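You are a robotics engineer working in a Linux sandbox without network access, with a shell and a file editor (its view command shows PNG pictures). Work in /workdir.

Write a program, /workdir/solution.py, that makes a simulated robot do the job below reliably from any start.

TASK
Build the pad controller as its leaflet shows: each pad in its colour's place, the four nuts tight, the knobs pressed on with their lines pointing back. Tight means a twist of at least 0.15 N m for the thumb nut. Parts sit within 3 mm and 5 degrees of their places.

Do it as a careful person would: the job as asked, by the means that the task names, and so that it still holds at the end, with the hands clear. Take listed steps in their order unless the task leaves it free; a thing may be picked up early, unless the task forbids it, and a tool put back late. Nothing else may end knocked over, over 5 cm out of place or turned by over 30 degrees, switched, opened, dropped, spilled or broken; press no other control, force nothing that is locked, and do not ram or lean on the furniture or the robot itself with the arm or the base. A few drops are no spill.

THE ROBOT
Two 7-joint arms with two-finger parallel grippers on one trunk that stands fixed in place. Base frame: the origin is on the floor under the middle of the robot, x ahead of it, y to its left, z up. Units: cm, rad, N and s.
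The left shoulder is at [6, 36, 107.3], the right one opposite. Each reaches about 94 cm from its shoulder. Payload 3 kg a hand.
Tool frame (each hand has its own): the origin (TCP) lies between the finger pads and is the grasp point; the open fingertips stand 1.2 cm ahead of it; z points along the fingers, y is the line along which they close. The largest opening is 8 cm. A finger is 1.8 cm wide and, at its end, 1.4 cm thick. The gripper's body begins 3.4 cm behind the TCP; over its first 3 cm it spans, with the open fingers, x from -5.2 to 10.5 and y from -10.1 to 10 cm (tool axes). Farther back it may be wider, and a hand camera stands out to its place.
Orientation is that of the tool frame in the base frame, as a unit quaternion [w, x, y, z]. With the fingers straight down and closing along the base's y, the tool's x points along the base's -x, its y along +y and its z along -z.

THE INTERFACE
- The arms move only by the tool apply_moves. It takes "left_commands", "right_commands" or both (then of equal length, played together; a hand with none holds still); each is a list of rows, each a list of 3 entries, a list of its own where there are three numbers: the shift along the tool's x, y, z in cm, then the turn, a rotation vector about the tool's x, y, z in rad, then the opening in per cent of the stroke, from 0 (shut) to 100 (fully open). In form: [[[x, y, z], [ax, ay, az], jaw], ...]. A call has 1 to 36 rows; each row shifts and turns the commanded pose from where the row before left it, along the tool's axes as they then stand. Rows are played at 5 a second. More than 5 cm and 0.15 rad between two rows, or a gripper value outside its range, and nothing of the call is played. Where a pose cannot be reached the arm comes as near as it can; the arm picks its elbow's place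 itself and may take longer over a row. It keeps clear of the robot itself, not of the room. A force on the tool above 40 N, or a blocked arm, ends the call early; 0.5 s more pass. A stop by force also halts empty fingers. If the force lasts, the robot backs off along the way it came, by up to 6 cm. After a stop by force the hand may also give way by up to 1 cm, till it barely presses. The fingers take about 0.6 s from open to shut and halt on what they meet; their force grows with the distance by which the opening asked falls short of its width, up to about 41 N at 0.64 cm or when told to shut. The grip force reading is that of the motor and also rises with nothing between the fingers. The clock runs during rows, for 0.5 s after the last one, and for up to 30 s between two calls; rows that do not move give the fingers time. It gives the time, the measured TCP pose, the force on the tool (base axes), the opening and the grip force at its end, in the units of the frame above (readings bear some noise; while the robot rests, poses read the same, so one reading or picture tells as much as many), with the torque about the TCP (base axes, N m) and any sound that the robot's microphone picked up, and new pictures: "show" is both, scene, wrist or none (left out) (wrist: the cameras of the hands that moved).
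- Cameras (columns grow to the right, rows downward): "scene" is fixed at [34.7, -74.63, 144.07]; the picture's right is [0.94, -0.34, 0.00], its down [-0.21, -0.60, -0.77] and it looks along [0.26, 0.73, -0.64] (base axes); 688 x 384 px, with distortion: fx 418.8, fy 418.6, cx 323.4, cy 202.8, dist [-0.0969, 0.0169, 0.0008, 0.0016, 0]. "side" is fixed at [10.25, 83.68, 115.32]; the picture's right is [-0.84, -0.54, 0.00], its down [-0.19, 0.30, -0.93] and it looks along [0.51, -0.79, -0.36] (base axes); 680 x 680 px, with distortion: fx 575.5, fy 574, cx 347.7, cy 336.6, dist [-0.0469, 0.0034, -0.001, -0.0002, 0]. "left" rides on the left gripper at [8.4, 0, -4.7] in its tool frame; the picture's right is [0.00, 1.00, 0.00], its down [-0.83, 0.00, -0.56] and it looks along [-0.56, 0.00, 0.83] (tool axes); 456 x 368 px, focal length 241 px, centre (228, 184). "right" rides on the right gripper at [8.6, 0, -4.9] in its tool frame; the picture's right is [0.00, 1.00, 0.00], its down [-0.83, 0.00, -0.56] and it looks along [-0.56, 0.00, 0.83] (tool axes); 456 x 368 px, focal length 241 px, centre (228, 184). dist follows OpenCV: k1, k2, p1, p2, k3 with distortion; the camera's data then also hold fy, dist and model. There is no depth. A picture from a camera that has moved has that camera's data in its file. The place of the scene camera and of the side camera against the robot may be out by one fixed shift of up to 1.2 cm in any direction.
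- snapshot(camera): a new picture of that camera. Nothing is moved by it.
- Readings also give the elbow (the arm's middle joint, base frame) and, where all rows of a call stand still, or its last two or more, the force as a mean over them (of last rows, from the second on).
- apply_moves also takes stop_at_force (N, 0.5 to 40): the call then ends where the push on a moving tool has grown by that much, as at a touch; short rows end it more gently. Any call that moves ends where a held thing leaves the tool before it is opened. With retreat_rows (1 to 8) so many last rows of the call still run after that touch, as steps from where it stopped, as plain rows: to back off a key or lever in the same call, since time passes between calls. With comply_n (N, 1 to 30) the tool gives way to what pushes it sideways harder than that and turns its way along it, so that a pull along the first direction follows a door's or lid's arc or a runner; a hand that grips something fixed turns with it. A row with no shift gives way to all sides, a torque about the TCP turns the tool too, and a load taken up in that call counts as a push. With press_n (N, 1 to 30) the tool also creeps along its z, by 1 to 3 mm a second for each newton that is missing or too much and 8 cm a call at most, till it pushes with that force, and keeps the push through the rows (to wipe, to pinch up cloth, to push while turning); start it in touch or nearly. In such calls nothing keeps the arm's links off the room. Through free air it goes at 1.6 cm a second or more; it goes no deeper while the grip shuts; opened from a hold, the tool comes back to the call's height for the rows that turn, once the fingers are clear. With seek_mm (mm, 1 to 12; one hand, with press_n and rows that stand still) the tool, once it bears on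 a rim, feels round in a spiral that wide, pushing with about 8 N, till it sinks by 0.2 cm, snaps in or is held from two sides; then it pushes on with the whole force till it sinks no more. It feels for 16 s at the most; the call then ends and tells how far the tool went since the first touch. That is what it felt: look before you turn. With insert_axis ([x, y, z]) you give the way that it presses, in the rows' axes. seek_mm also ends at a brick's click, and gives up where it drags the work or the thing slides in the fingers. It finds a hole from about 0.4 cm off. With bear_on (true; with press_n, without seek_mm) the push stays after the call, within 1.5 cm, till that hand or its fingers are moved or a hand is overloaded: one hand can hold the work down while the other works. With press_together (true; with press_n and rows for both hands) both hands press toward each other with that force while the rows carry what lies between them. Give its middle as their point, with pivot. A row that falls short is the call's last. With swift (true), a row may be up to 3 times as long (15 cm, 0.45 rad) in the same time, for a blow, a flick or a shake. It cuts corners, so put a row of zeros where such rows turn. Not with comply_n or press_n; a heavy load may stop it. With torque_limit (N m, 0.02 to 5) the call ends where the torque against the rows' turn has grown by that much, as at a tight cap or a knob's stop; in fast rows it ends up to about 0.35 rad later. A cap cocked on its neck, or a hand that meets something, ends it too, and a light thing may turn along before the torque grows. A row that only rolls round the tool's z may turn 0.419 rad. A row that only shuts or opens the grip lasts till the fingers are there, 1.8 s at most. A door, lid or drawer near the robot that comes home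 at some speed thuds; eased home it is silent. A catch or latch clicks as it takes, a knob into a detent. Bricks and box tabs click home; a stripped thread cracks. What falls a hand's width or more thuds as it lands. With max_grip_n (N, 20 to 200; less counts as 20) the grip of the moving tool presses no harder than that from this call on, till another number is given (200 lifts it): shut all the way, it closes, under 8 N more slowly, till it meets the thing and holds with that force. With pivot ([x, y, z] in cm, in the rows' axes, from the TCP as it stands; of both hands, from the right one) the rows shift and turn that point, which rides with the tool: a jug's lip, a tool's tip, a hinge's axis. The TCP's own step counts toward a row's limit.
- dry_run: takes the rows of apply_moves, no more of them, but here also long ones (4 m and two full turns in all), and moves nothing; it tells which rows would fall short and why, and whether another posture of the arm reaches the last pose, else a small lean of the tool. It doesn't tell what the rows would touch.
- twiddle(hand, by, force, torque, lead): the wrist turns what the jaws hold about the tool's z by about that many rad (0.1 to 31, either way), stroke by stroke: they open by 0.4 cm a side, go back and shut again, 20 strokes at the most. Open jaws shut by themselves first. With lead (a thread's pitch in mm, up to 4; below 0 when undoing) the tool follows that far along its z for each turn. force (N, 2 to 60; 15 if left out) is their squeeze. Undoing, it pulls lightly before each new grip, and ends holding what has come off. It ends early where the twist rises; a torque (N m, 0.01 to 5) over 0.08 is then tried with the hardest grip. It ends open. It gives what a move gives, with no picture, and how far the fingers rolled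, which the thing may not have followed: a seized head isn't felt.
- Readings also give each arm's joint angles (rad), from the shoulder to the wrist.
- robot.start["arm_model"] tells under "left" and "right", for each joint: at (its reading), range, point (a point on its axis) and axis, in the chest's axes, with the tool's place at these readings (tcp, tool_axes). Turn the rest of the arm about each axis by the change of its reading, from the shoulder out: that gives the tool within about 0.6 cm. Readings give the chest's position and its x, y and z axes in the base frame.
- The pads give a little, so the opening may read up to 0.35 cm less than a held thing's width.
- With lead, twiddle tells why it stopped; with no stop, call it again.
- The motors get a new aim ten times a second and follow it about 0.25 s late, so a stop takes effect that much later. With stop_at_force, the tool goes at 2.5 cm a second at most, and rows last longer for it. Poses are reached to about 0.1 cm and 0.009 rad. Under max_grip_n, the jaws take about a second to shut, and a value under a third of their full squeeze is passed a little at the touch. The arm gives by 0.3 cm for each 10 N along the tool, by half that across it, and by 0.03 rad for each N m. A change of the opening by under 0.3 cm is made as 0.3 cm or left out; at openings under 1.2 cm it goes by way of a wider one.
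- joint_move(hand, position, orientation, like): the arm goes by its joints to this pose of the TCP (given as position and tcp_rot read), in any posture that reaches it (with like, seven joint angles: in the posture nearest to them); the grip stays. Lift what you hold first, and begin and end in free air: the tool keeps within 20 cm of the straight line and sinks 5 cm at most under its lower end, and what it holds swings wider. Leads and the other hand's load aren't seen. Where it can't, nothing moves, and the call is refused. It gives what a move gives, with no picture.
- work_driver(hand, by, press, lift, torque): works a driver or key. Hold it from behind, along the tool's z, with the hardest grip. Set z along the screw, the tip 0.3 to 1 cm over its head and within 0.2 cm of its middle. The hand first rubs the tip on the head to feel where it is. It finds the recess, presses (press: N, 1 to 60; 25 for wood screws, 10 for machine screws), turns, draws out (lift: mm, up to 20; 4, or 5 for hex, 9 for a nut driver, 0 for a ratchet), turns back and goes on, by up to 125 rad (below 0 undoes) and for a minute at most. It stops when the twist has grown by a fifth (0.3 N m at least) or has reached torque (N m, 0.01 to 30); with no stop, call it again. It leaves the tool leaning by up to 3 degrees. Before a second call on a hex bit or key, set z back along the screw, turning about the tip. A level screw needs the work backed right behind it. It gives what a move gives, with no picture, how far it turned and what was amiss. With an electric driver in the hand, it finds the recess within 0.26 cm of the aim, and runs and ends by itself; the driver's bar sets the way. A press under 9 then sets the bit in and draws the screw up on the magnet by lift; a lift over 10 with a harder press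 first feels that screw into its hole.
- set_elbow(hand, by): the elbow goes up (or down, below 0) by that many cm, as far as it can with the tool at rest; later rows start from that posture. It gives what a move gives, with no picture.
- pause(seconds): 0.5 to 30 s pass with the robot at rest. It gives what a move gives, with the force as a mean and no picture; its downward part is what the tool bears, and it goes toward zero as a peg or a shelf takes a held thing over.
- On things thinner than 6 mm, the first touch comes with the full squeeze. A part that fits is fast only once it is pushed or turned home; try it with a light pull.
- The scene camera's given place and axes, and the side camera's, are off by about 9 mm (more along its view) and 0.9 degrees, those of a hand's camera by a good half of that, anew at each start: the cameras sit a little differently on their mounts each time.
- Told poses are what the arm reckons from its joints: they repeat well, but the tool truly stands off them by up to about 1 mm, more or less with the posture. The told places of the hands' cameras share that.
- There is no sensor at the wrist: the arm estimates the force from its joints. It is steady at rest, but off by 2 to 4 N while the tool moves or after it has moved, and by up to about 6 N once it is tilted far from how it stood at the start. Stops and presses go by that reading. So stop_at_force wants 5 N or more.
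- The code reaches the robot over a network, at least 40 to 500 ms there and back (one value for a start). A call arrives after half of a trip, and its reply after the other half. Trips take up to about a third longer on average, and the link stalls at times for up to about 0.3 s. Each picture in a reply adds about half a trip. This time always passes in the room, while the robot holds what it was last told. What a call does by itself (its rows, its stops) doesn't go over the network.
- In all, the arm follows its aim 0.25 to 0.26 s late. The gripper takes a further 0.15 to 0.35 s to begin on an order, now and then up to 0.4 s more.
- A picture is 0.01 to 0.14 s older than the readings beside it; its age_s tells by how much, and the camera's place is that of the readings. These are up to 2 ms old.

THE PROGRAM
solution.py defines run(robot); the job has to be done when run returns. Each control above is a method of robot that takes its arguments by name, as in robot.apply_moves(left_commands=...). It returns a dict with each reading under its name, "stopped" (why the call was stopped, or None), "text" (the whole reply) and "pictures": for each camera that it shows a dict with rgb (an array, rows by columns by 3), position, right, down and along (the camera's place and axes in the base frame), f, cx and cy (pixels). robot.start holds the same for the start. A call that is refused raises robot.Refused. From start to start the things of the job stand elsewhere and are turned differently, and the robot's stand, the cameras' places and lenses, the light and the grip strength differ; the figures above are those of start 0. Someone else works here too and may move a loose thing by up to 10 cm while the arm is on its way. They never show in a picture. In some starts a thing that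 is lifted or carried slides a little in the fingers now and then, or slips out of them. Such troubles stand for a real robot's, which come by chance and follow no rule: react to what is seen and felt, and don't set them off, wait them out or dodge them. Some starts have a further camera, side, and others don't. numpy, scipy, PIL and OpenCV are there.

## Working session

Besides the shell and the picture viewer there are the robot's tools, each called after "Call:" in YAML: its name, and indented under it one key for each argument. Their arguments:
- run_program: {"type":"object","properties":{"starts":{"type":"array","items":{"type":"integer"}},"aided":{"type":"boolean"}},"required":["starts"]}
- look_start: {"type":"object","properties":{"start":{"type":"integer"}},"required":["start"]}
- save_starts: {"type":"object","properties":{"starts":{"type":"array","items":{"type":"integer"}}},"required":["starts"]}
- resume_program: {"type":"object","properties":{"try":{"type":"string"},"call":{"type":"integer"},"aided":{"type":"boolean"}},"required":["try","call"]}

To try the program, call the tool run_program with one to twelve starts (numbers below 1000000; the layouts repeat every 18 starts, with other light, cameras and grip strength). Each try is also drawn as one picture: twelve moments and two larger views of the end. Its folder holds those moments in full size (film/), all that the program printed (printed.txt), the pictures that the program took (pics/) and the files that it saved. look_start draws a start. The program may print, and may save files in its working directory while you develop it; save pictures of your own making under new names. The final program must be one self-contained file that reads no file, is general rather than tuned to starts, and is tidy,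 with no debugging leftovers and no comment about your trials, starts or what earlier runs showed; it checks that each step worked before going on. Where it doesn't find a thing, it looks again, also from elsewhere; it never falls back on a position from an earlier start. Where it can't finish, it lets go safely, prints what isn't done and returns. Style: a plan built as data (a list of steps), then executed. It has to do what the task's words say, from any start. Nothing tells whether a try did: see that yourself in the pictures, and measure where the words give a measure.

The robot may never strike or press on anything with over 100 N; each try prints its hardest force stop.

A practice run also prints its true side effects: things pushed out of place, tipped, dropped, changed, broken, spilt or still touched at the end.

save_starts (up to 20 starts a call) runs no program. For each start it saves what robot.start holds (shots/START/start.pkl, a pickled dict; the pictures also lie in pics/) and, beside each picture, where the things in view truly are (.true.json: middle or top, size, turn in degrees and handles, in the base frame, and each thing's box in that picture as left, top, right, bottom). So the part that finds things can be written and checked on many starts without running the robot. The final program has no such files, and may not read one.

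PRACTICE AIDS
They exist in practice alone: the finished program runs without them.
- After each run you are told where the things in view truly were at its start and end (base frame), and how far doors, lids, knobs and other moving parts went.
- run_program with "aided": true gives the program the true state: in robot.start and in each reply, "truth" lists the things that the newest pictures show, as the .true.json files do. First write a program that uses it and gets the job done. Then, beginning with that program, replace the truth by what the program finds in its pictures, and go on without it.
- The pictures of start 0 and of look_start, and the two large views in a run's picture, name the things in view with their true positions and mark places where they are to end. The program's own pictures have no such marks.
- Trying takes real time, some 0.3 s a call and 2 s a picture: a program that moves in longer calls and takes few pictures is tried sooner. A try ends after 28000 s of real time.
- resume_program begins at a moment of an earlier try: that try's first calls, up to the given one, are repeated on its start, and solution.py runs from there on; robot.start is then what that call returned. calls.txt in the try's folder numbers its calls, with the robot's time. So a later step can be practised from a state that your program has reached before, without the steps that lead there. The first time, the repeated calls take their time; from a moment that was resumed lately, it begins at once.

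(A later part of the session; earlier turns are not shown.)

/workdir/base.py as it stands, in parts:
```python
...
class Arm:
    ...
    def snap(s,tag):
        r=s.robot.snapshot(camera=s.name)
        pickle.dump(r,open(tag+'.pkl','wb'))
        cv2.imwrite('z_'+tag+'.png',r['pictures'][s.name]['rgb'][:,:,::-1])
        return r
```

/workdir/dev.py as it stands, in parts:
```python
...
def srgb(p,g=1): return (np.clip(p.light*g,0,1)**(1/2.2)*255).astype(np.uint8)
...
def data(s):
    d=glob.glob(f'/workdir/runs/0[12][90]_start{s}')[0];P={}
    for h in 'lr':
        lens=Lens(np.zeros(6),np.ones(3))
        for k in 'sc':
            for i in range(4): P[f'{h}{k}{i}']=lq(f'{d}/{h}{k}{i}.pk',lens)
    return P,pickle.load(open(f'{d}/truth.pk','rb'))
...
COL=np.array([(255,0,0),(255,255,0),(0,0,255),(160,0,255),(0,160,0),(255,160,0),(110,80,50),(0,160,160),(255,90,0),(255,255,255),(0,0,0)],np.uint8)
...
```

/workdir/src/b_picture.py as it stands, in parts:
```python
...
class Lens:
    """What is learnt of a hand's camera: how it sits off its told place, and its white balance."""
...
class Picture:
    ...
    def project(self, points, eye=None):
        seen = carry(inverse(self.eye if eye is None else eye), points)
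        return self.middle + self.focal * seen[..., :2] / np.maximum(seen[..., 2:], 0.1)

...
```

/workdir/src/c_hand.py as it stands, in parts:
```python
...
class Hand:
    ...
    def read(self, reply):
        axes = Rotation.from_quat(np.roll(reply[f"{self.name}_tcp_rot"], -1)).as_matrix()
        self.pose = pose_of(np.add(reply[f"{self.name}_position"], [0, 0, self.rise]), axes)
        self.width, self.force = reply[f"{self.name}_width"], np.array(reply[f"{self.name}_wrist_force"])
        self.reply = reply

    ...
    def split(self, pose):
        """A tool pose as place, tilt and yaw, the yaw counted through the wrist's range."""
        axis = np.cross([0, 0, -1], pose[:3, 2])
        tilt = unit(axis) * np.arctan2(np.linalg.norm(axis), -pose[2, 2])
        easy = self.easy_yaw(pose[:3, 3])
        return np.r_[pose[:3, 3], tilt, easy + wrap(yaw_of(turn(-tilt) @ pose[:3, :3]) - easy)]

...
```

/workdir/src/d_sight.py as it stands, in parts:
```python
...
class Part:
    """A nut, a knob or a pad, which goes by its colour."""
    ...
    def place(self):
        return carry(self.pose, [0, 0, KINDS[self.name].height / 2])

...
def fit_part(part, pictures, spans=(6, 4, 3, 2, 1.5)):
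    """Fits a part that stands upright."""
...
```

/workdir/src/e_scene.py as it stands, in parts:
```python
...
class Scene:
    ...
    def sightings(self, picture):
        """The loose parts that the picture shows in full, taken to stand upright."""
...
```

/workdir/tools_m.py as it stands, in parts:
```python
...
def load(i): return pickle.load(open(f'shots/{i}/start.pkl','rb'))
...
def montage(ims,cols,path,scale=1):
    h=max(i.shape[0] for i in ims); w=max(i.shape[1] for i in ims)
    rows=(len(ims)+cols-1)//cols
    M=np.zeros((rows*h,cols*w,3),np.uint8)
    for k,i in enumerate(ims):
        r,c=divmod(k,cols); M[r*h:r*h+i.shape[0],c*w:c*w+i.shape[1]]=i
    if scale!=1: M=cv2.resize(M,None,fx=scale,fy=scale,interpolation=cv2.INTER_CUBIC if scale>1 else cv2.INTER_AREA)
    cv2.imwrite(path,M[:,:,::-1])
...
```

```bash
cd /workdir; ls runs/021_start3 runs/021_start3/pics | head -30; cat runs/021_start3/printed.txt | head -20; cut -c1-190 runs/021_start3/log.txt | grep -v '    mv' | head -120
```

```text
runs/021_start3:
calls.txt
debug.pk
film
film.png
log.txt
pics
printed.txt
solution.py

runs/021_start3/pics:
000_left.json
000_left.png
000_right.json
000_right.png
000_scene.json
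000_scene.png
000_side.json
000_side.png
005_left.json
005_left.png
007_left.json
007_left.png
010_left.json
010_left.png
012_left.json
012_left.png
016_right.json
016_right.png
018_right.json
bring the base within reach: the table before the base couldn't be cleared
bring the base within reach: the table before the base couldn't be cleared
lay the board on the base: the board doesn't lie flat on the base
lay the board on the base: the base isn't to be found
lay the board on the base: the base isn't to be found
Not done: lay the board on the base; seat pad 1; seat pad 2; seat pad 3; seat pad 4; seat pad 5; seat pad 7; seat pad 8; seat pad 6; lay the face plate over the pads; tighten nut 1; tighten nut 4; tighten nut 2; tighten nut 3; press on knob 1; press on knob 2; press on knob 3
calls 234 pics 73 sim 546.0 real 298 cpu 35
   0 == find the parts None
   4   pic left sweep<survey [55.030 41.960 103.970 y-0.005 t-0.437 0.005]
   6   pic left sweep<survey [55.010 11.980 104.030 y-0.005 t-0.436 0.005]
   8   pic left sweep<survey [67.990 12.060 104.080 y0.002 t0.003 -0.002]
  10   pic left sweep<survey [69.980 42.010 104.100 y-0.000 t0.000 0.007]
  13   pic right sweep<survey [54.970 -41.930 103.960 y0.002 t-0.435 -0.000]
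  15   pic right sweep<survey [55.110 -12.000 103.990 y-0.005 t-0.433 0.004]
  17   pic right sweep<survey [68.070 -12.040 103.990 y-0.004 t0.000 0.001]
  19   pic right sweep<survey [70.050 -41.950 103.980 y-0.001 t0.001 0.002]
  22   pic left look<calibrate [61.450 19.590 94.770 y-1.592 t0.009 0.437]
  22   fit calibrate 352 [60.731 20.965 76.160 y-0.046 t0.000 0.000] d [-0.019 -0.035  0.   ] 0.006 share 0.23 47
  24   pic left calibrate<survey [60.750 20.990 82.210 y-3.001 t-0.000 0.001]
  26   pic left calibrate<survey [60.750 20.990 82.160 y-1.499 t0.002 -0.004]
  28   pic left calibrate<survey [60.750 20.970 82.160 y-0.002 t-0.003 0.005]
  28   fit calibrate 352 [61.186 21.098 76.148 y-0.037 t0.000 0.000] d [ 0.455  0.133 -0.012] 0.009 share 0.92 644
  31   pic right look<calibrate [64.020 -24.990 94.710 y1.207 t-0.157 -0.405]
  31   fit calibrate 324 [64.070 -26.985 76.200 y-3.128 t0.000 0.000] d [0.07  0.015 0.   ] 0.014 share 0.21 38
  33   pic right calibrate<survey [64.040 -26.900 82.190 y3.001 t-0.001 0.001]
  35   pic right calibrate<survey [64.040 -26.900 82.220 y1.500 t0.001 0.003]
  37   pic right calibrate<survey [64.070 -26.900 82.220 y-0.002 t-0.003 0.003]
  37   fit calibrate 324 [64.124 -26.592 76.263 y-3.138 t0.000 0.000] d [0.054 0.393 0.063] -0.011 share 1.00 549
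  37   fit survey 112 [63.465 -1.903 75.600 y-1.573 t0.000 0.000] d [ 0.465 -0.153  0.   ] -0.002 share 0.83 236
  37 == read the leaflet 88.1
  37 == bring the base within reach 88.1
  37 > examine left purple[50.612 9.297 74.000 y0.870 t0.000 0.000]?0
  40   pic left look<examine [55.100 9.370 89.942 y-0.001 t-0.563 -0.001]
  40 > examine right yellow[50.943 -7.754 74.000 y1.304 t0.000 0.000]?0
  43   pic right look<examine [55.280 -7.750 89.787 y0.003 t-0.565 -0.001]
  43 > examine left purple[50.609 9.261 74.000 y0.871 t0.000 0.000]?0
  46   pic left look<examine [55.050 9.250 89.872 y-0.001 t-0.564 0.002]
  46 > examine right yellow[50.958 -7.769 74.000 y1.321 t0.000 0.000]?0
  49   pic right look<examine [55.260 -7.730 89.957 y-0.001 t-0.567 0.004]
  49 > examine left purple[50.637 9.270 74.000 y0.861 t0.000 0.000]?0
  52   pic left look<examine [55.060 9.220 89.932 y-0.002 t-0.565 0.000]
  52 > examine right yellow[50.929 -7.769 74.000 y1.303 t0.000 0.000]?0
  55   pic right look<examine [55.250 -7.790 89.867 y-0.001 t-0.562 0.003]
  55 > examine left purple[50.626 9.272 74.000 y0.854 t0.000 0.000]?0
  58   pic left look<examine [54.990 9.290 89.772 y0.000 t-0.564 0.004]
  58 > examine right yellow[50.931 -7.727 74.000 y1.306 t0.000 0.000]?0
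  61   pic right look<examine [55.400 -7.780 89.927 y-0.001 t-0.563 0.003]
  61 > examine left purple[50.639 9.239 74.000 y0.858 t0.000 0.000]?0
  64   pic left look<examine [55.070 9.230 89.892 y0.000 t-0.563 -0.001]
  64 > examine right yellow[50.962 -7.784 74.000 y1.303 t0.000 0.000]?0
  67   pic right look<examine [55.450 -7.760 89.917 y-0.001 t-0.564 0.000]
  67 > examine left purple[50.632 9.283 74.000 y0.864 t0.000 0.000]?0
  70   pic left look<examine [55.090 9.250 89.892 y0.002 t-0.563 -0.003]
  70 > examine right yellow[50.952 -7.766 74.000 y1.314 t0.000 0.000]?0
  73   pic right look<examine [55.490 -7.710 89.957 y0.000 t-0.563 0.004]
  73 > examine left purple[50.609 9.302 74.000 y0.880 t0.000 0.000]?0
  76   pic left look<examine [55.080 9.370 89.792 y-0.005 t-0.562 0.005]
  76 > examine right yellow[50.944 -7.752 74.000 y1.303 t0.000 0.000]?0
  79   pic right look<examine [55.350 -7.770 89.857 y-0.004 t-0.565 0.005]
  79 !! the table before the base couldn't be cleared
  79 > recover
  79 == bring the base within reach 217.5
  79 > examine left purple[50.655 9.275 74.000 y0.869 t0.000 0.000]?0
  82   pic left look<examine [55.120 9.360 89.782 y0.001 t-0.566 0.001]
  82 > examine right yellow[50.947 -7.733 74.000 y1.295 t0.000 0.000]?0
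  85   pic right look<examine [55.400 -7.760 89.827 y0.001 t-0.563 -0.001]
  85 > examine left purple[50.639 9.275 74.000 y0.876 t0.000 0.000]?0
  88   pic left look<examine [55.150 9.300 89.902 y-0.000 t-0.565 -0.001]
  88 > examine right yellow[50.939 -7.748 74.000 y1.295 t0.000 0.000]?0
  91   pic right look<examine [55.330 -7.750 89.877 y-0.000 t-0.562 0.004]
  91 > examine left purple[50.609 9.303 74.000 y0.874 t0.000 0.000]?0
  94   pic left look<examine [55.120 9.290 89.832 y0.001 t-0.565 0.001]
  94 > examine right yellow[50.941 -7.747 74.000 y1.301 t0.000 0.000]?0
  97   pic right look<examine [55.450 -7.800 89.837 y0.002 t-0.563 -0.002]
  97 > examine left purple[50.640 9.283 74.000 y0.882 t0.000 0.000]?0
 100   pic left look<examine [55.070 9.300 89.752 y0.003 t-0.562 0.001]
 100 > examine right yellow[50.944 -7.752 74.000 y1.305 t0.000 0.000]?0
 103   pic right look<examine [55.330 -7.850 89.817 y0.002 t-0.564 0.002]
 103 > examine left purple[50.644 9.285 74.000 y0.890 t0.000 0.000]?0
 106   pic left look<examine [55.040 9.320 89.902 y-0.002 t-0.563 0.001]
 106 > examine right yellow[50.939 -7.739 74.000 y1.310 t0.000 0.000]?0
 109   pic right look<examine [55.410 -7.740 89.907 y-0.000 t-0.565 0.001]
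 109 > examine left purple[50.646 9.272 74.000 y0.869 t0.000 0.000]?0
 112   pic left look<examine [55.040 9.320 89.852 y0.001 t-0.563 -0.002]
 112 > pick left purple[50.452 9.359 74.000 y0.870 t0.000 0.000]?0
 114   pic left pick<g [50.460 9.340 79.142 y0.866 t-0.000 0.005]
 114   fit pick 64 [50.748 9.462 74.000 y0.859 t0.000 0.000] d [0.297 0.103 0.   ] -0.010 share 0.78 25
 118 > set_aside left left
 127 > examine right yellow[50.949 -7.750 74.000 y1.300 t0.000 0.000]?0
 130   pic right look<examine [55.410 -7.730 89.917 y-0.003 t-0.565 0.005]
 132   pic right look<clear [55.870 -1.880 96.737 y-0.003 t-0.563 0.002]
 132 > examine right yellow[50.765 -7.823 74.000 y1.281 t0.000 0.000]?0
 134   pic right look<examine [55.140 -7.810 89.907 y-0.003 t-0.563 0.003]
 134 !! the table before the base couldn't be cleared
 134 > recover
 134 == bring the base within reach 358.0
 136   pic right look<clear [55.880 -1.900 96.697 y-0.003 t-0.563 0.003]
 136 > examine right yellow[50.825 -7.812 74.000 y1.288 t0.000 0.000]?0
 138   pic right look<examine [55.210 -7.860 89.937 y-0.003 t-0.563 0.003]
 138 > measure left
 141   pic left look<measure [61.930 -0.500 90.282 y-0.697 t-0.113 0.101]
 143   pic left look<measure [61.320 -1.870 90.262 y-0.007 t-0.151 -0.001]
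 145   pic left look<measure [61.390 -2.610 90.232 y0.301 t-0.141 -0.039]
 145   fit measure 112 [63.454 -1.935 75.600 y-1.566 t0.000 0.000] d [-0.011 -0.033  0.   ] 0.007 share 0.81 136
 145   fit measure 48 [63.516 -1.968 75.600 y-1.562 t0.000 0.000] d [ 0.062 -0.033  0.   ] 0.005 share 0.96 127
 145 > drag 3.0
 161 > measure left
 164   pic left look<measure [58.790 -0.710 90.182 y-0.692 t-0.113 0.096]
 166   pic left look<measure [58.290 -2.130 90.242 y0.005 t-0.147 0.001]
 168   pic left look<measure [58.820 -3.470 90.242 y0.710 t-0.115 -0.096]
 168   fit measure 112 [60.476 -1.899 75.600 y-1.554 t0.000 0.000] d [0.005 0.175 0.   ] 0.008 share 0.83 137
 168   fit measure 48 [60.542 -1.879 75.600 y-1.555 t0.000 0.000] d [0.066 0.02  0.   ] -0.001 share 0.97 140
 168 == lay the board on the base 428.4
 168 > measure left
 170   pic left look<measure [58.830 -0.460 90.212 y-0.684 t-0.116 0.092]
 172   pic left look<measure [58.360 -1.890 90.162 y0.015 t-0.151 -0.002]
 174   pic left look<measure [58.880 -3.340 90.182 y0.715 t-0.111 -0.095]
 174   fit measure 112 [60.455 -1.905 75.600 y-1.552 t0.000 0.000] d [-0.087 -0.026  0.   ] 0.003 share 0.78 129
 174   fit measure 48 [60.533 -1.922 75.600 y-1.552 t0.000 0.000] d [ 0.078 -0.017  0.   ] -0.001 share 0.96 138
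 176   pic left look<locate_sheet [61.540 21.760 94.742 y1.108 t-0.174 -0.345]
 176   fit locate_sheet 352 [61.162 21.129 76.160 y-0.037 t0.000 0.000] d [-0.025  0.032  0.   ] -0.000 share 0.98 191
 176 > pick_sheet left board
 178   pic left pick_sheet<g [61.160 21.120 80.852 y1.535 t-0.002 -0.003]
 178   fit pick_sheet 352 [61.189 21.112 76.160 y-0.037 t0.000 0.000] d [ 0.027 -0.017  0.   ] 0.000 share 0.76 128
 189   pic left check_sheet_in_hand<lay_sheet [60.420 -1.910 80.642 y0.018 t0.003 -0.001]
 189   fit check_sheet_in_hand 352 [60.427 -1.889 79.440 y-1.551 t-0.002 0.000] d [0.003 0.022 0.05 ] 0.002 share 0.90 102
 189   fit check_sheet_in_hand 352 [60.427 -1.889 79.440 y-1.551 t-0.002 0.000] d [0.002 0.022 0.451] 0.002 share 0.90 102
```

```bash
cd /workdir; cat runs/021_start4/printed.txt | head; cut -c1-170 runs/021_start4/log.txt | grep -v '    mv' | sed -n 20,100p; cat runs/021_start4/pics/010_left.json 2>/dev/null | head -30; ls runs/021_start4/pics | head -12
```

```text
bring the base within reach: the table before the base couldn't be cleared
bring the base within reach: the table before the base couldn't be cleared
bring the base within reach: the table before the base couldn't be cleared
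Not done: bring the base within reach; lay the board on the base; seat pad 1; seat pad 2; seat pad 3; seat pad 4; seat pad 5; seat pad 7; seat pad 8; seat pad 6; lay the face plate over the pads; tighten nut 1; tighten nut 4; tighten nut 2; tighten nut 3; press on knob 1; press on knob 2; press on knob 3
calls 181 pics 60 sim 544.1 real 271 cpu 29
  37   pic right calibrate<survey [74.560 -27.430 82.230 y-0.001 t0.001 0.003]
  37   fit calibrate 324 [74.211 -27.254 76.208 y-3.084 t0.000 0.000] d [-0.314  0.211  0.008] -0.002 share 1.00 571
  37   fit survey 112 [78.451 2.998 75.600 y-1.571 t0.000 0.000] d [ 0.201 -0.252  0.   ] 0.000 share 0.77 203
  37 == read the leaflet 92.5
  39   pic right look<read_leaflet [80.500 -2.930 91.032 y0.003 t0.391 0.000]
  39 == bring the base within reach 98.7
  39 > examine right red[64.659 -3.252 74.000 y0.435 t0.000 0.000]?0
  41   pic right look<examine [67.760 -6.290 89.842 y-0.782 t-0.402 0.396]
  41 > examine left yellow[66.033 4.842 74.000 y0.843 t0.000 0.000]?0
  44   pic left look<examine [69.270 8.010 89.916 y0.784 t-0.402 -0.399]
  44 > examine right red[64.663 -3.261 74.000 y0.444 t0.000 0.000]?0
  47   pic right look<examine [67.790 -6.350 89.922 y-0.787 t-0.394 0.402]
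  47 > examine left yellow[66.028 4.872 74.000 y0.842 t0.000 0.000]?0
  50   pic left look<examine [69.150 7.920 89.886 y0.785 t-0.402 -0.396]
  50 > examine right red[64.668 -3.301 74.000 y0.445 t0.000 0.000]?0
  53   pic right look<examine [67.930 -6.490 89.862 y-0.788 t-0.397 0.399]
  53 > examine left yellow[66.041 4.871 74.000 y0.846 t0.000 0.000]?0
  56   pic left look<examine [69.120 8.060 89.856 y0.784 t-0.399 -0.394]
  56 > examine right red[64.658 -3.253 74.000 y0.433 t0.000 0.000]?0
  59   pic right look<examine [67.670 -6.310 89.962 y-0.789 t-0.401 0.402]
  59 > examine left yellow[66.030 4.889 74.000 y0.840 t0.000 0.000]?0
  62   pic left look<examine [69.210 7.990 89.956 y0.787 t-0.397 -0.399]
  62 > examine right red[64.660 -3.276 74.000 y0.441 t0.000 0.000]?0
  65   pic right look<examine [67.700 -6.400 89.832 y-0.781 t-0.400 0.398]
  65 > examine left yellow[66.034 4.866 74.000 y0.846 t0.000 0.000]?0
  68   pic left look<examine [69.080 8.020 89.746 y0.789 t-0.399 -0.398]
  68 > pick left yellow[65.976 4.790 74.000 y0.836 t0.000 0.000]?0
  70   pic left pick<g [66.000 4.830 79.106 y0.837 t0.003 0.002]
  70   fit pick 64 [66.005 4.854 74.000 y0.844 t0.000 0.000] d [0.029 0.063 0.   ] 0.008 share 0.91 29
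  74 > set_aside left left
  84 > examine right red[64.642 -3.239 74.000 y0.429 t0.000 0.000]?0
  87   pic right look<examine [67.830 -6.350 89.982 y-0.788 t-0.397 0.398]
  87 > examine left blue[64.231 13.644 74.000 y1.143 t0.000 0.000]?0
  90   pic left look<examine [68.250 15.230 89.936 y0.387 t-0.523 -0.214]
  90 > examine right red[64.658 -3.236 74.000 y0.441 t0.000 0.000]?0
  93   pic right look<examine [67.750 -6.330 89.852 y-0.786 t-0.398 0.402]
  93 > examine left blue[64.190 13.650 74.000 y1.147 t0.000 0.000]?0
  96   pic left look<examine [68.220 15.300 89.966 y0.397 t-0.520 -0.220]
  96 !! the table before the base couldn't be cleared
  96 > recover
  96 == bring the base within reach 262.8
  96 > examine right red[64.621 -3.219 74.000 y0.440 t0.000 0.000]?0
  99   pic right look<examine [67.820 -6.460 89.822 y-0.788 t-0.398 0.401]
  99 > examine left blue[64.220 13.612 74.000 y1.138 t0.000 0.000]?0
 102   pic left look<examine [68.280 15.290 89.926 y0.387 t-0.523 -0.213]
 102 > examine right red[64.636 -3.245 74.000 y0.446 t0.000 0.000]?0
 105   pic right look<examine [67.740 -6.420 89.752 y-0.786 t-0.399 0.401]
 105 > examine left blue[64.182 13.596 74.000 y1.146 t0.000 0.000]?0
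 108   pic left look<examine [68.230 15.320 89.766 y0.394 t-0.520 -0.212]
 108 > examine right red[64.645 -3.244 74.000 y0.445 t0.000 0.000]?0
 111   pic right look<examine [67.680 -6.290 89.822 y-0.786 t-0.397 0.398]
 111 > examine left blue[64.214 13.611 74.000 y1.133 t0.000 0.000]?0
 114   pic left look<examine [68.330 15.350 89.906 y0.394 t-0.523 -0.215]
 114 > examine right red[64.641 -3.264 74.000 y0.437 t0.000 0.000]?0
 117   pic right look<examine [67.730 -6.400 89.802 y-0.781 t-0.400 0.398]
 117 > examine left blue[64.168 13.605 74.000 y1.139 t0.000 0.000]?0
 120   pic left look<examine [68.290 15.270 89.856 y0.392 t-0.523 -0.213]
 120 > examine right red[64.642 -3.229 74.000 y0.429 t0.000 0.000]?0
 123   pic right look<examine [67.810 -6.420 89.852 y-0.790 t-0.398 0.401]
 123 > examine left blue[64.216 13.625 74.000 y1.138 t0.000 0.000]?0
 126   pic left look<examine [68.290 15.300 89.886 y0.394 t-0.518 -0.220]
 126 > examine right red[64.639 -3.228 74.000 y0.443 t0.000 0.000]?0
 129   pic right look<examine [67.790 -6.350 89.812 y-0.788 t-0.395 0.402]
 129 > examine left blue[64.196 13.609 74.000 y1.150 t0.000 0.000]?0
 132   pic left look<examine [68.270 15.210 89.896 y0.393 t-0.524 -0.219]
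 132 > examine right red[64.636 -3.224 74.000 y0.445 t0.000 0.000]?0
 135   pic right look<examine [67.790 -6.370 89.772 y-0.785 t-0.400 0.396]
 135 > examine left blue[64.195 13.611 74.000 y1.144 t0.000 0.000]?0
 138   pic left look<examine [68.290 15.270 89.886 y0.394 t-0.524 -0.214]
 138 !! the table before the base couldn't be cleared
 138 > recover
 138 == bring the base within reach 401.8
 138 > examine right red[64.658 -3.206 74.000 y0.442 t0.000 0.000]?0
 141   pic right look<examine [67.800 -6.420 89.762 y-0.788 t-0.398 0.398]
 141 > examine left blue[64.197 13.613 74.000 y1.152 t0.000 0.000]?0
 144   pic left look<examine [68.180 15.200 89.866 y0.391 t-0.520 -0.215]
 144 > examine right red[64.660 -3.206 74.000 y0.444 t0.000 0.000]?0
 147   pic right look<examine [67.690 -6.310 89.812 y-0.786 t-0.399 0.401]
 147 > examine left blue[64.208 13.632 74.000 y1.150 t0.000 0.000]?0
 150   pic left look<examine [68.200 15.280 89.876 y0.391 t-0.523 -0.214]
 150 > examine right red[64.628 -3.213 74.000 y0.438 t0.000 0.000]?0
{"position": [59.35, 12.03, 108.92], "right": [0.0022, 1.0, -0.0006], "down": [0.8276, -0.0015, 0.5613], "along": [0.5613, -0.0017, -0.8276], "f": 240.7, "cx": 228.0, "cy": 184.0, "age_s": 0.075}000_left.json
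000_left.png
000_right.json
000_right.png
000_scene.json
000_scene.png
000_side.json
000_side.png
005_left.json
005_left.png
007_left.json
007_left.png
```

```bash
cd /workdir; cat >> dev.py <<'EOF'
from PIL import Image
class Run:
    def __init__(s,name):
        s.dir=glob.glob(f'/workdir/runs/{name}*')[0];d=pickle.load(open(s.dir+'/debug.pk','rb'));s.pics,s.snap=d['pics'],d['snap']
    def pic(s,call):
        m=s.pics[call];f=f"{s.dir}/pics/{call+1:03d}_{m['hand']}"
        if not os.path.exists(f+'.json'): f=f"{s.dir}/pics/{call:03d}_{m['hand']}"
        d=json.load(open(f+'.json'));d['rgb']=np.array(Image.open(f+'.png').convert('RGB'))
        p=Picture(d,Lens(m['error'].copy(),m['gains'].copy()),m['tool'][:3,3],m['opening']);p.meta=m;p.call=call
        assert abs(p.tool-m['tool']).max()<2e-3,(p.tool,m['tool'])
        return p
    def scene(s,call):
        k=max(c for c in s.snap if c<=call);d=s.snap[k][1];sc=Scene();un=lambda a:np.unpackbits(a)[:sc.bare.size].reshape(sc.bare.shape)>0
        sc.poses=dict(d['poses']);sc.laid=list(d['laid']);sc.mounted={k:Part(*v) for k,v in d['mounted'].items()};sc.loose=[Part(*v) for v in d['loose']];sc.front=d['front'];sc.bare=un(d['bare']);sc.tall=un(d['tall'])
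        return sc
    def show(s,calls,cols=3,scale=1.2,g=1.5,path='/workdir/tmp/m1.png'):
        montage([srgb(s.pic(c),g)[::-1,::-1] for c in calls],cols,path,scale)
EOF
ls runs/021_start3/pics | tr '\n' ' ' | cut -c1-900; head -12 runs/021_start3/calls.txt | cut -c1-150
```

```text
000_left.json 000_left.png 000_right.json 000_right.png 000_scene.json 000_scene.png 000_side.json 000_side.png 005_left.json 005_left.png 007_left.json 007_left.png 010_left.json 010_left.png 012_left.json 012_left.png 016_right.json 016_right.png 018_right.json 018_right.png 021_right.json 021_right.png 023_right.json 023_right.png 028_left.json 028_left.png 031_left.json 031_left.png 033_left.json 033_left.png 036_left.json 036_left.png 040_right.json 040_right.png 043_right.json 043_right.png 045_right.json 045_right.png 048_right.json 048_right.png 052_left.json 052_left.png 056_right.json 056_right.png 060_left.json 060_left.png 064_right.json 064_right.png 068_left.json 068_left.png 072_right.json 072_right.png 076_left.json 076_left.png 080_right.json 080_right.png 084_left.json 084_left.png 088_right.json 088_right.png 092_left.json 092_left.png 095_right.json 095_right.png 099_
1 1.8 s apply_moves
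2 4.2 s apply_moves
3 5.8 s apply_moves
4 6.6 s apply_moves
5 9.0 s apply_moves
6 9.8 s apply_moves
7 11.5 s apply_moves
8 12.3 s apply_moves
9 14.7 s apply_moves
10 15.5 s apply_moves
11 17.6 s apply_moves
12 19.3 s apply_moves
```

```bash
cd /workdir; python - <<'EOF'
s=open('dev.py').read()
s=s.replace('''        m=s.pics[call];f=f"{s.dir}/pics/{call+1:03d}_{m['hand']}"
        if not os.path.exists(f+'.json'): f=f"{s.dir}/pics/{call:03d}_{m['hand']}"
''','''        m=s.pics[call];fs=sorted(glob.glob(s.dir+'/pics/*_left.png')+glob.glob(s.dir+'/pics/*_right.png'),key=lambda f:int(os.path.basename(f).split('_')[0]))
        f=fs[len(fs)-len(s.pics)+sorted(s.pics).index(call)][:-4]
''')
open('dev.py','w').write(s)
EOF
cat > t5.py <<'EOF'
from dev import *
out=[]
for n,cs in (('021_start3',(40,43,112)),('021_start4',(41,44,90))):
    R=Run(n);sc=R.scene(40)
    for c in cs:
        p=R.pic(c)
        print([(q.name,q.place.round(1),q.doubts,round(fit_part(q,[p],(2,1.5)).share,2)) for q in sc.sightings(p)])
        out.append(srgb(p,1.5))
        if c in(40,41,43): out.append(COL[p.labels])
montage(out,3,'tmp/m1.png',1.1)
EOF
python t5.py
```

```text
[('red', array([39.7, 25.2, 74.8]), 0, np.float64(0.75)), ('yellow', array([50.9, -7.8, 74.8]), 0, np.float64(0.84)), ('blue', array([46.2,  3.1, 74.8]), 0, np.float64(0.72)), ('blue', array([43.7,  9.2, 74.8]), 1, np.float64(0.59)), ('purple', array([50.6,  9.3, 74.8]), 1, np.float64(0.69)), ('knob', array([52.9, 23.7, 77.1]), 1, np.float64(0.23))]
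[('red', array([ 46.5, -14.3,  74.8]), 0, np.float64(0.88)), ('yellow', array([50.8, -7.9, 74.8]), 1, np.float64(0.53)), ('blue', array([46.2,  2.9, 74.8]), 0, np.float64(0.91)), ('blue', array([43.8,  9.4, 74.8]), 0, np.float64(0.78)), ('purple', array([50.6,  9.3, 74.8]), 0, np.float64(0.91)), ('purple', array([ 39.9, -16.2,  74.8]), 0, np.float64(0.66)), ('nut', array([ 45.2, -20.1,  74.8]), 0, np.float64(1.0)), ('nut', array([ 43.1, -24.7,  74.8]), 0, np.float64(1.0))]
[('red', array([39.7, 25.2, 74.8]), 0, np.float64(0.69)), ('yellow', array([50.9, -7.8, 74.8]), 0, np.float64(0.81)), ('blue', array([46.2,  3. , 74.8]), 0, np.float64(0.66)), ('blue', array([43.6,  9.3, 74.8]), 1, np.float64(0.53)), ('purple', array([50.5,  9.4, 74.8]), 0, np.float64(0.62)), ('knob', array([53. , 24.7, 77.1]), 1, np.float64(0.25))]
[('red', array([64.7, -3.4, 74.8]), 1, np.float64(0.5)), ('yellow', array([66. ,  4.8, 74.8]), 0, np.float64(0.94)), ('blue', array([64.2, 13.6, 74.8]), 0, np.float64(0.97)), ('purple', array([56.8, -2.8, 74.8]), 0, np.float64(0.88)), ('nut', array([ 64.6, -13.2,  74.8]), 0, np.float64(1.0))]
[('red', array([64.7, -3.3, 74.8]), 0, np.float64(0.88)), ('yellow', array([66. ,  4.7, 74.8]), 1, np.float64(0.5)), ('blue', array([64.1, 13.6, 74.8]), 0, np.float64(0.84)), ('purple', array([55. , 18.1, 74.8]), 0, np.float64(0.75)), ('purple', array([56.8, -2.8, 74.8]), 0, np.float64(0.75)), ('nut', array([ 64.7, -13.1,  74.8]), 0, np.float64(1.0))]
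[('red', array([64.7, -3.2, 74.8]), 0, np.float64(0.97)), ('yellow', array([55.3, 10.5, 74.8]), 0, np.float64(0.91)), ('blue', array([64.1, 13.5, 74.8]), 1, np.float64(0.59)), ('blue', array([55.3, 26.3, 74.8]), 0, np.float64(1.0)), ('purple', array([54.9, 18.1, 74.8]), 0, np.float64(0.66)), ('purple', array([56.8, -2.8, 74.8]), 0, np.float64(0.78)), ('knob', array([63.9, 36.5, 77.1]), 1, 0.0)]
```

View /workdir/tmp/m1.png

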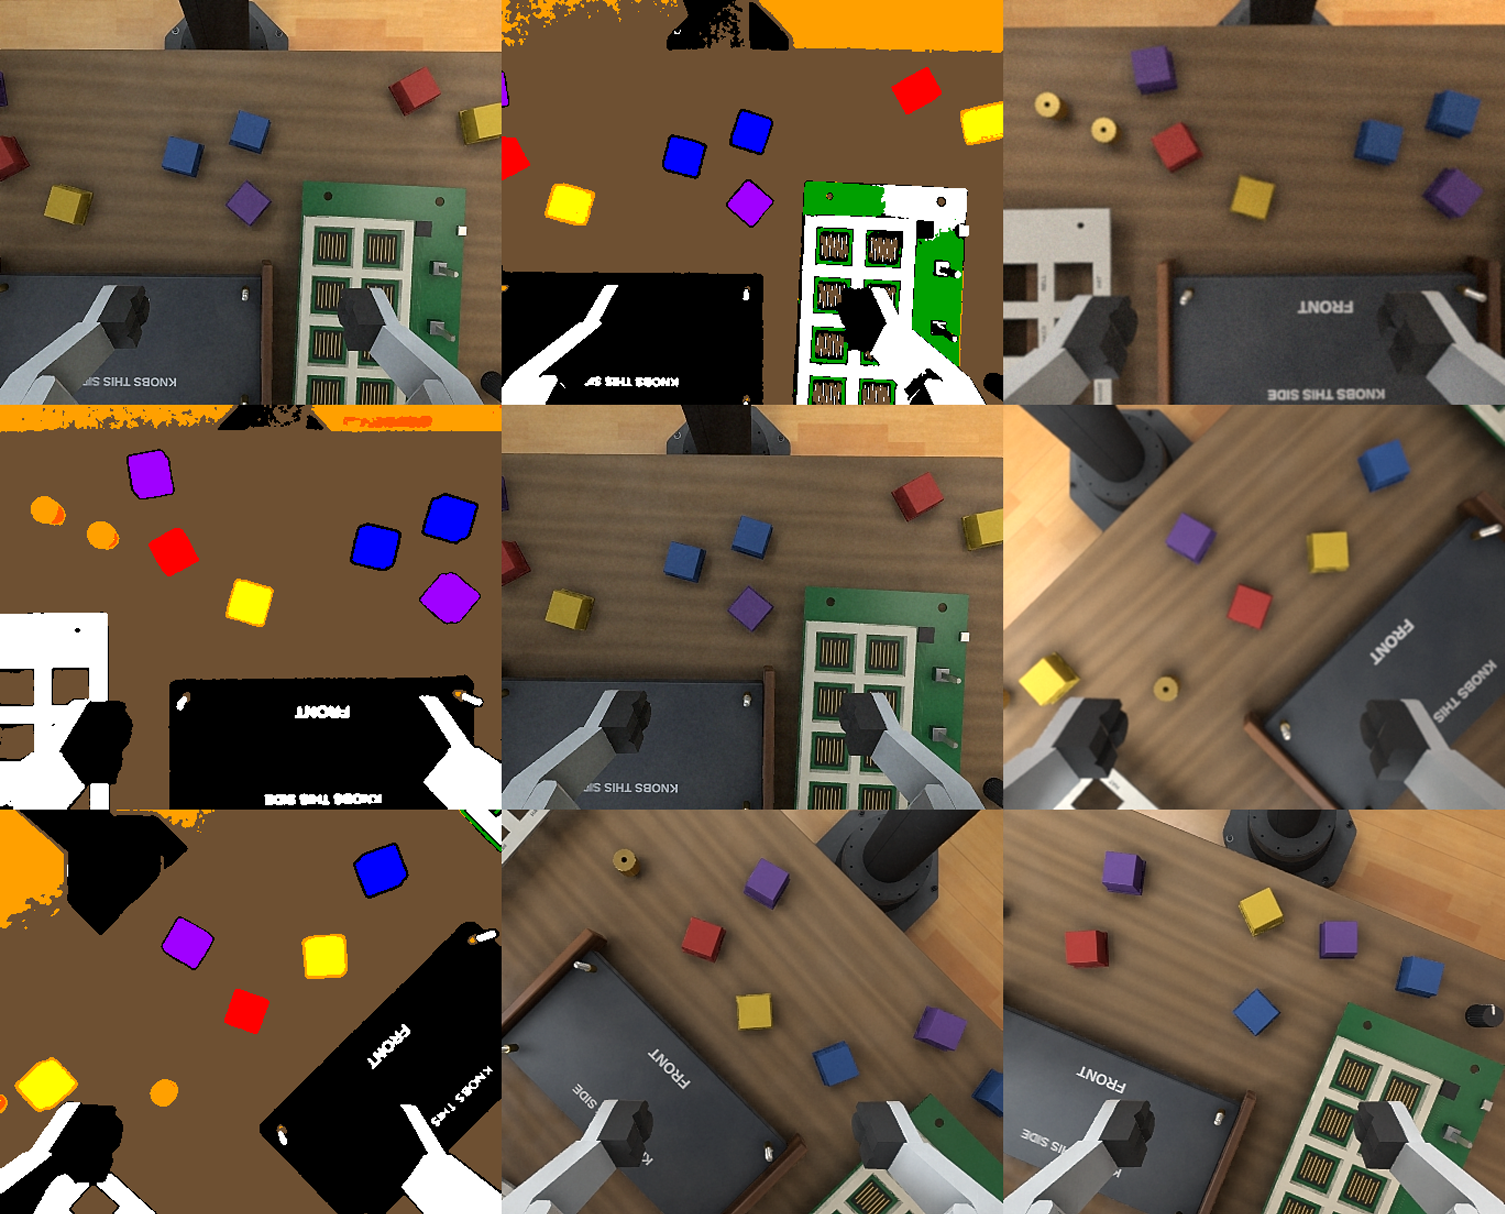

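```bash
cd /workdir; awk '$1>=176 && $1<=212' runs/021_start3/log.txt | cut -c1-170; cat > t5.py <<'EOF'
from dev import *
R=Run('021_start3');print([(c,m['tag']) for c,m in R.pics.items() if c>180][:5])
cs=[c for c in R.pics if c>180][:3]
out=[srgb(R.pic(c),1.2)[::-1,::-1] for c in cs]
p=R.pic(114);u=p.project(np.array([50.7,9.4,74.8])).astype(int);out.append(cv2.resize(srgb(p,2)[u[1]-61:u[1]+61,u[0]-76:u[0]+76][::-1,::-1],(456,368),interpolation=cv2.INTER_CUBIC))
montage(out,2,'tmp/m1.png',1.6)
EOF
python t5.py
```

```text
 176   pic left look<locate_sheet [61.540 21.760 94.742 y1.108 t-0.174 -0.345]
 176   fit locate_sheet 352 [61.162 21.129 76.160 y-0.037 t0.000 0.000] d [-0.025  0.032  0.   ] -0.000 share 0.98 191
 176 > pick_sheet left board
 177     mv l travel [61.16 21.13 80.83] e [-0.    0.   -0.06] [-0.004  0.001  0.003] F [-0.4  0.4  0.6] w 2.23
 178   pic left pick_sheet<g [61.160 21.120 80.852 y1.535 t-0.002 -0.003]
 178   fit pick_sheet 352 [61.189 21.112 76.160 y-0.037 t0.000 0.000] d [ 0.027 -0.017  0.   ] 0.000 share 0.76 128
 179     mv l settle [61.19 21.09 78.14] e [ 0.   -0.02 -0.02] [-0.006  0.003  0.003] F [ 0.5  0.5 -0.2] w 2.23
 180     mv l settle [61.18 21.08 78.15] e [-0.01 -0.03 -0.01] [ 0.004 -0.001 -0.007] F [-0.2  1.1  1.1] w 2.23
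 181     mv l settle [61.18 21.08 78.14] e [-0.01 -0.03 -0.02] [ 0.003 -0.003  0.003] F [0.1 0.6 0.9] w 2.23
 182     mv l lower [61.21 21.16 77.8 ] e [0.02 0.05 0.  ] [ 0.001 -0.001  0.001] F [-0.4 -0.3  0.1] w 2.23
 183     mv l lower [61.18 21.11 77.44] e [ 0.01  0.04 -0.01] [ 0.001 -0.001  0.001] F [ 0.1 -0.9  0.9] w 2.23
 184     mv l lower [61.18 21.1  77.39] e [-0.01  0.01  0.25] [-0.     0.     0.001] F [ 1.1 -1.6  5.2] w 2.23
 185     mv l pick_sheet [61.18 21.1  77.4 ] e [-0.01  0.01 -0.02] [ 0.001 -0.001  0.001] F [ 0.1 -0.7  1.2] w 2.23
 186     mv l set_jaw [61.17 21.1  77.41] e [-0.02  0.01 -0.01] [ 0.001 -0.001  0.001] F [ 0.6 -1.4  0.8] w 0.97
 187     mv l pick_sheet [61.17 21.15 78.45] e [-0.02  0.06  0.03] [0.001 0.002 0.001] F [ 0.1  0.4 -1.4] w 0.97
 188     mv l travel [60.42 -1.93 80.64] e [-0.11 -0.01  0.03] [-0.004 -0.004  0.001] F [-0.2 -0.1 -1.2] w 0.97
 189   pic left check_sheet_in_hand<lay_sheet [60.420 -1.910 80.642 y0.018 t0.003 -0.001]
 189   fit check_sheet_in_hand 352 [60.427 -1.889 79.440 y-1.551 t-0.002 0.000] d [0.003 0.022 0.05 ] 0.002 share 0.90 102
 189   fit check_sheet_in_hand 352 [60.427 -1.889 79.440 y-1.551 t-0.002 0.000] d [0.002 0.022 0.451] 0.002 share 0.90 102
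 190     mv l settle [60.51 -1.88 79.51] e [-0.02  0.06 -0.05] [ 0.003  0.003 -0.003] F [-1.   0.4 -2. ] w 0.97
 191     mv l settle [60.45 -1.98 79.58] e [-0.08 -0.04  0.02] [ 0.003  0.003 -0.005] F [-0.4  0.9 -2.3] w 0.97
 192     mv l settle [60.58 -1.95 79.52] e [ 0.05 -0.01 -0.04] [ 0.003  0.003 -0.005] F [-0.5  0.5 -2.2] w 0.97
 193     mv l settle [60.57 -1.96 79.61] e [ 0.04 -0.02  0.05] [-0.003 -0.005  0.003] F [ 0.   1.3 -1.9] w 0.97
 194     mv l settle [60.47 -1.89 79.54] e [-0.06  0.05 -0.02] [-0.003 -0.005  0.003] F [ 0.1  0.6 -2.2] w 0.97
 195     mv l lower [60.52 -1.96 79.34] e [-0.   -0.02  0.04] [-0.001 -0.002  0.001] F [-0.4  0.7 -1.8] w 0.97
 196     mv l lower [60.56 -1.95 79.07] e [ 0.06 -0.05  0.02] [-0.001 -0.002  0.001] F [ 1.1  0.5 -1.2] w 0.97
 197     mv l lower [60.55 -1.93 78.81] e [ 0.07 -0.02  0.01] [-0.001 -0.002  0.001] F [ 0.6  1.6 -1.3] w 0.97
 198     mv l lower [60.54 -1.95 78.57] e [ 0.06 -0.03  0.02] [-0.001 -0.002  0.001] F [ 0.2  1.1 -1.1] w 0.97
 199     mv l lower [60.55 -1.94 78.32] e [ 0.06 -0.03  0.02] [-0.001 -0.002  0.001] F [ 0.4  0.4 -0.8] w 0.97
 200     mv l lower [60.45 -1.93 78.05] e [-0.03 -0.02  0.  ] [-0.001 -0.002  0.001] F [ 0.3  0.3 -0.7] w 0.97
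 201     mv l lower [60.51 -2.01 77.85] e [-0.02 -0.09  0.05] [0.001 0.    0.001] F [ 0.6  0.6 -0.2] w 0.97
 202     mv l lower [60.53 -2.01 77.85] e [ 0.03 -0.13  0.3 ] [-0.001 -0.002  0.001] F [-1.5  1.4  4.8] w 0.97
 203     mv l set_jaw [60.52 -2.01 77.85] e [ 0.02 -0.13  0.3 ] [-0.001 -0.002  0.001] F [0.4 0.9 0. ] w 1.55
 204     mv l release [60.51 -1.99 78.34] e [ 0.01 -0.11 -0.01] [-0.001 -0.002  0.001] F [-0.2 -0.1 -1.7] w 1.55
 205     mv l release [60.54 -1.91 81.55] e [ 0.05 -0.04  0.  ] [0.003 0.006 0.003] F [-0.8  0.6 -1.1] w 1.55
 206   pic left lay_sheet<g [60.540 -1.910 81.552 y0.021 t-0.001 0.001]
 207     mv l travel [59.43 -2.95 87.63] e [ 0.01 -0.06  0.03] [ 0.     0.002 -0.005] F [ 1.3 -0.1 -1.3] w 7.99
 208   pic left look<lay_sheet [59.430 -2.960 87.642 y0.713 t-0.077 -0.064]
 208   fit lay_sheet 352 [60.506 -1.998 76.655 y-1.547 t0.000 -0.002] d [-0.027 -0.076  0.895] 0.005 share 0.88 302
 208 !! the board doesn't lie flat on the base
 208 > recover
 208 == lay the board on the base 485.6
 208 > measure right
 209     mv l travel [ 44.98  39.98 104.92] e [-0.02 -0.02 -0.08] [-0.    -0.004 -0.   ] F [-0.2  0.4 -0.4] w 7.99
 210     mv r travel [58.82 -0.53 90.07] e [-0.02  0.02 -0.14] [-0.003  0.002  0.005] F [3.9 2.5 0.3] w 7.99
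 211   pic right look<measure [58.820 -0.530 90.097 y-0.678 t-0.118 0.093]
 212     mv r travel [58.38 -2.01 90.19] e [ 0.02 -0.05 -0.02] [ 0.001 -0.004 -0.003] F [ 2.5  2.9 -0.8] w 7.99
[(189, 'check_sheet_in_hand<lay_sheet'), (206, 'lay_sheet<g'), (208, 'look<lay_sheet'), (211, 'look<measure'), (213, 'look<measure')]
```

View /workdir/tmp/m1.png

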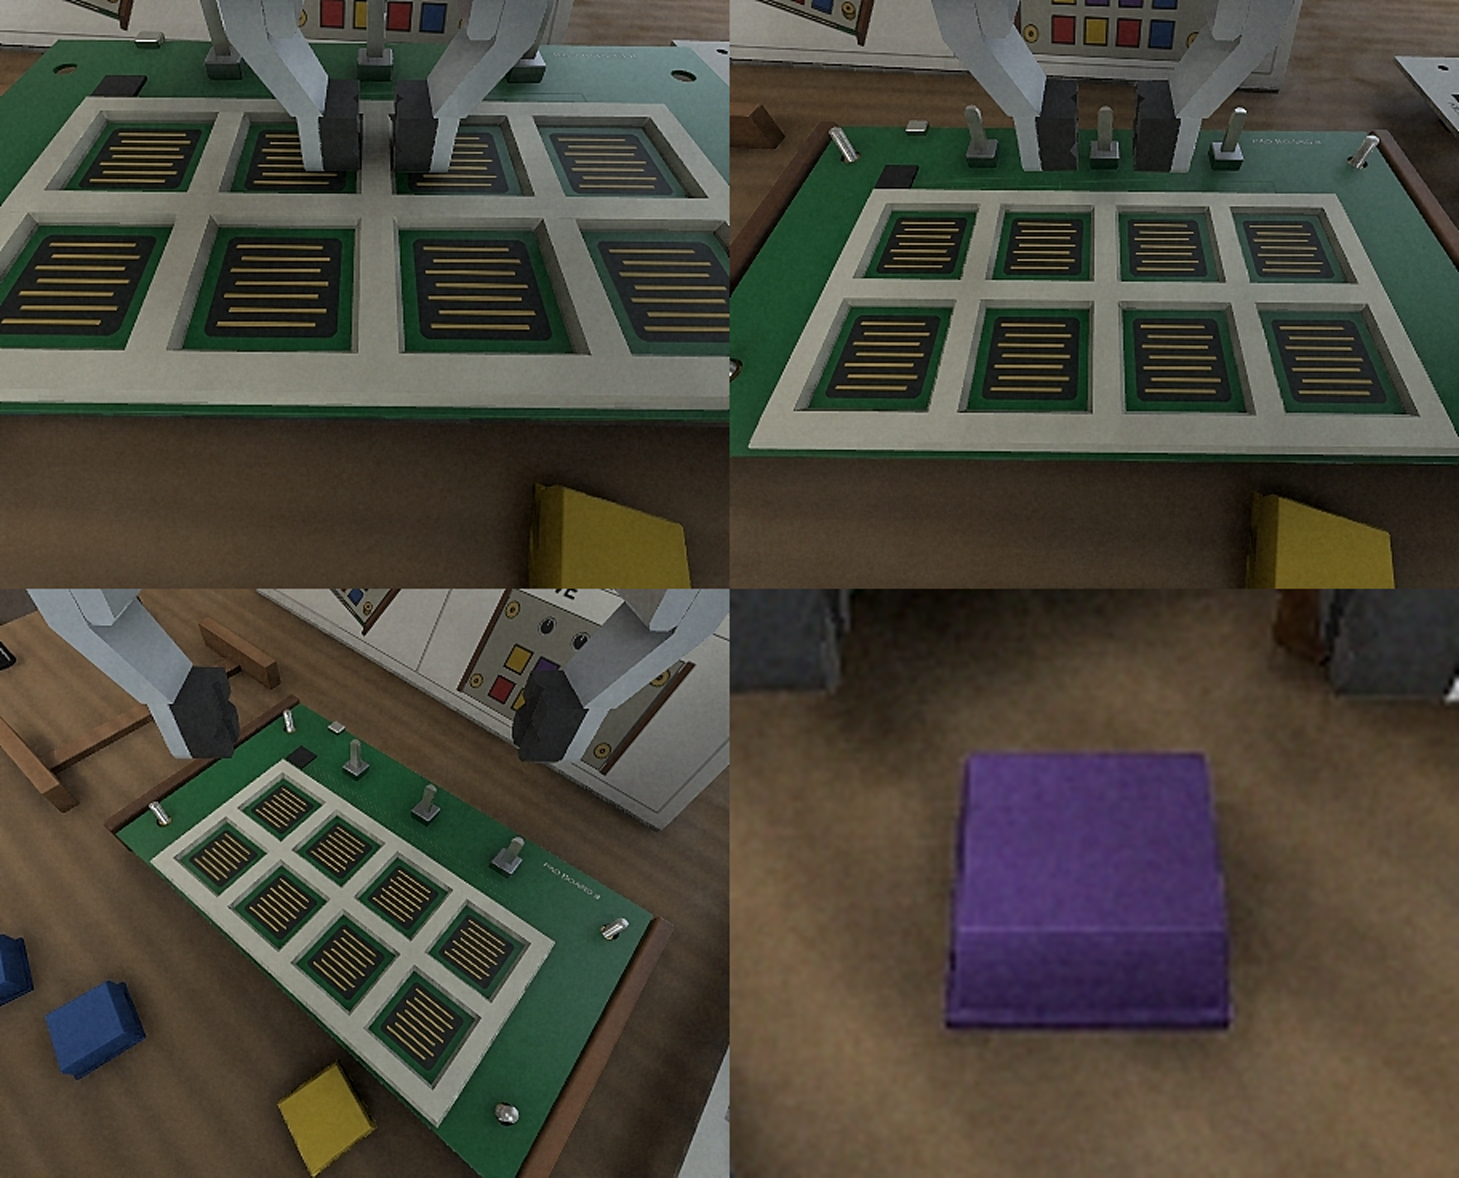

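```bash
cd /workdir; cat > t5.py <<'EOF'
from dev import *
for s in range(18,36):
    P,T=data(s)
    T=T if isinstance(T,list) else T
    if s==18: print(type(T), [ (t.get('name')) for t in T] if isinstance(T,list) else T.keys())
    break
EOF
python t5.py; grep -l "fingers rolled" runs/*/printed.txt | head -3; grep -h "fingers rolled" runs/*/printed.txt | head -5 | cut -c1-400; ls shots | head -3; python - <<'EOF'
import json,glob
f=sorted(glob.glob('/workdir/shots/3/pics/*.true.json'));print(f)
for t in json.load(open([x for x in f if 'scene' in x][0])):
    print(str(t)[:200]) if any(k in str(t) for k in('leaflet','base','card','stand')) else 0
EOF
```

```text
<class 'list'> ['pad circuit board', 'face plate', 'yellow drum pad', 'purple drum pad', 'purple drum pad', 'blue drum pad', 'red drum pad', 'yellow drum pad', 'red drum pad', 'blue drum pad', 'thumb nut', 'thumb nut', 'thumb nut', 'thumb nut', 'black knob', 'black knob']
runs/014_start0/printed.txt
fingers rolled: 17.453
fingers rolled: 15.708
fingers rolled: 8.255
0
1
10
['/workdir/shots/3/pics/000_left.true.json', '/workdir/shots/3/pics/000_right.true.json', '/workdir/shots/3/pics/000_scene.true.json', '/workdir/shots/3/pics/000_side.true.json']
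```

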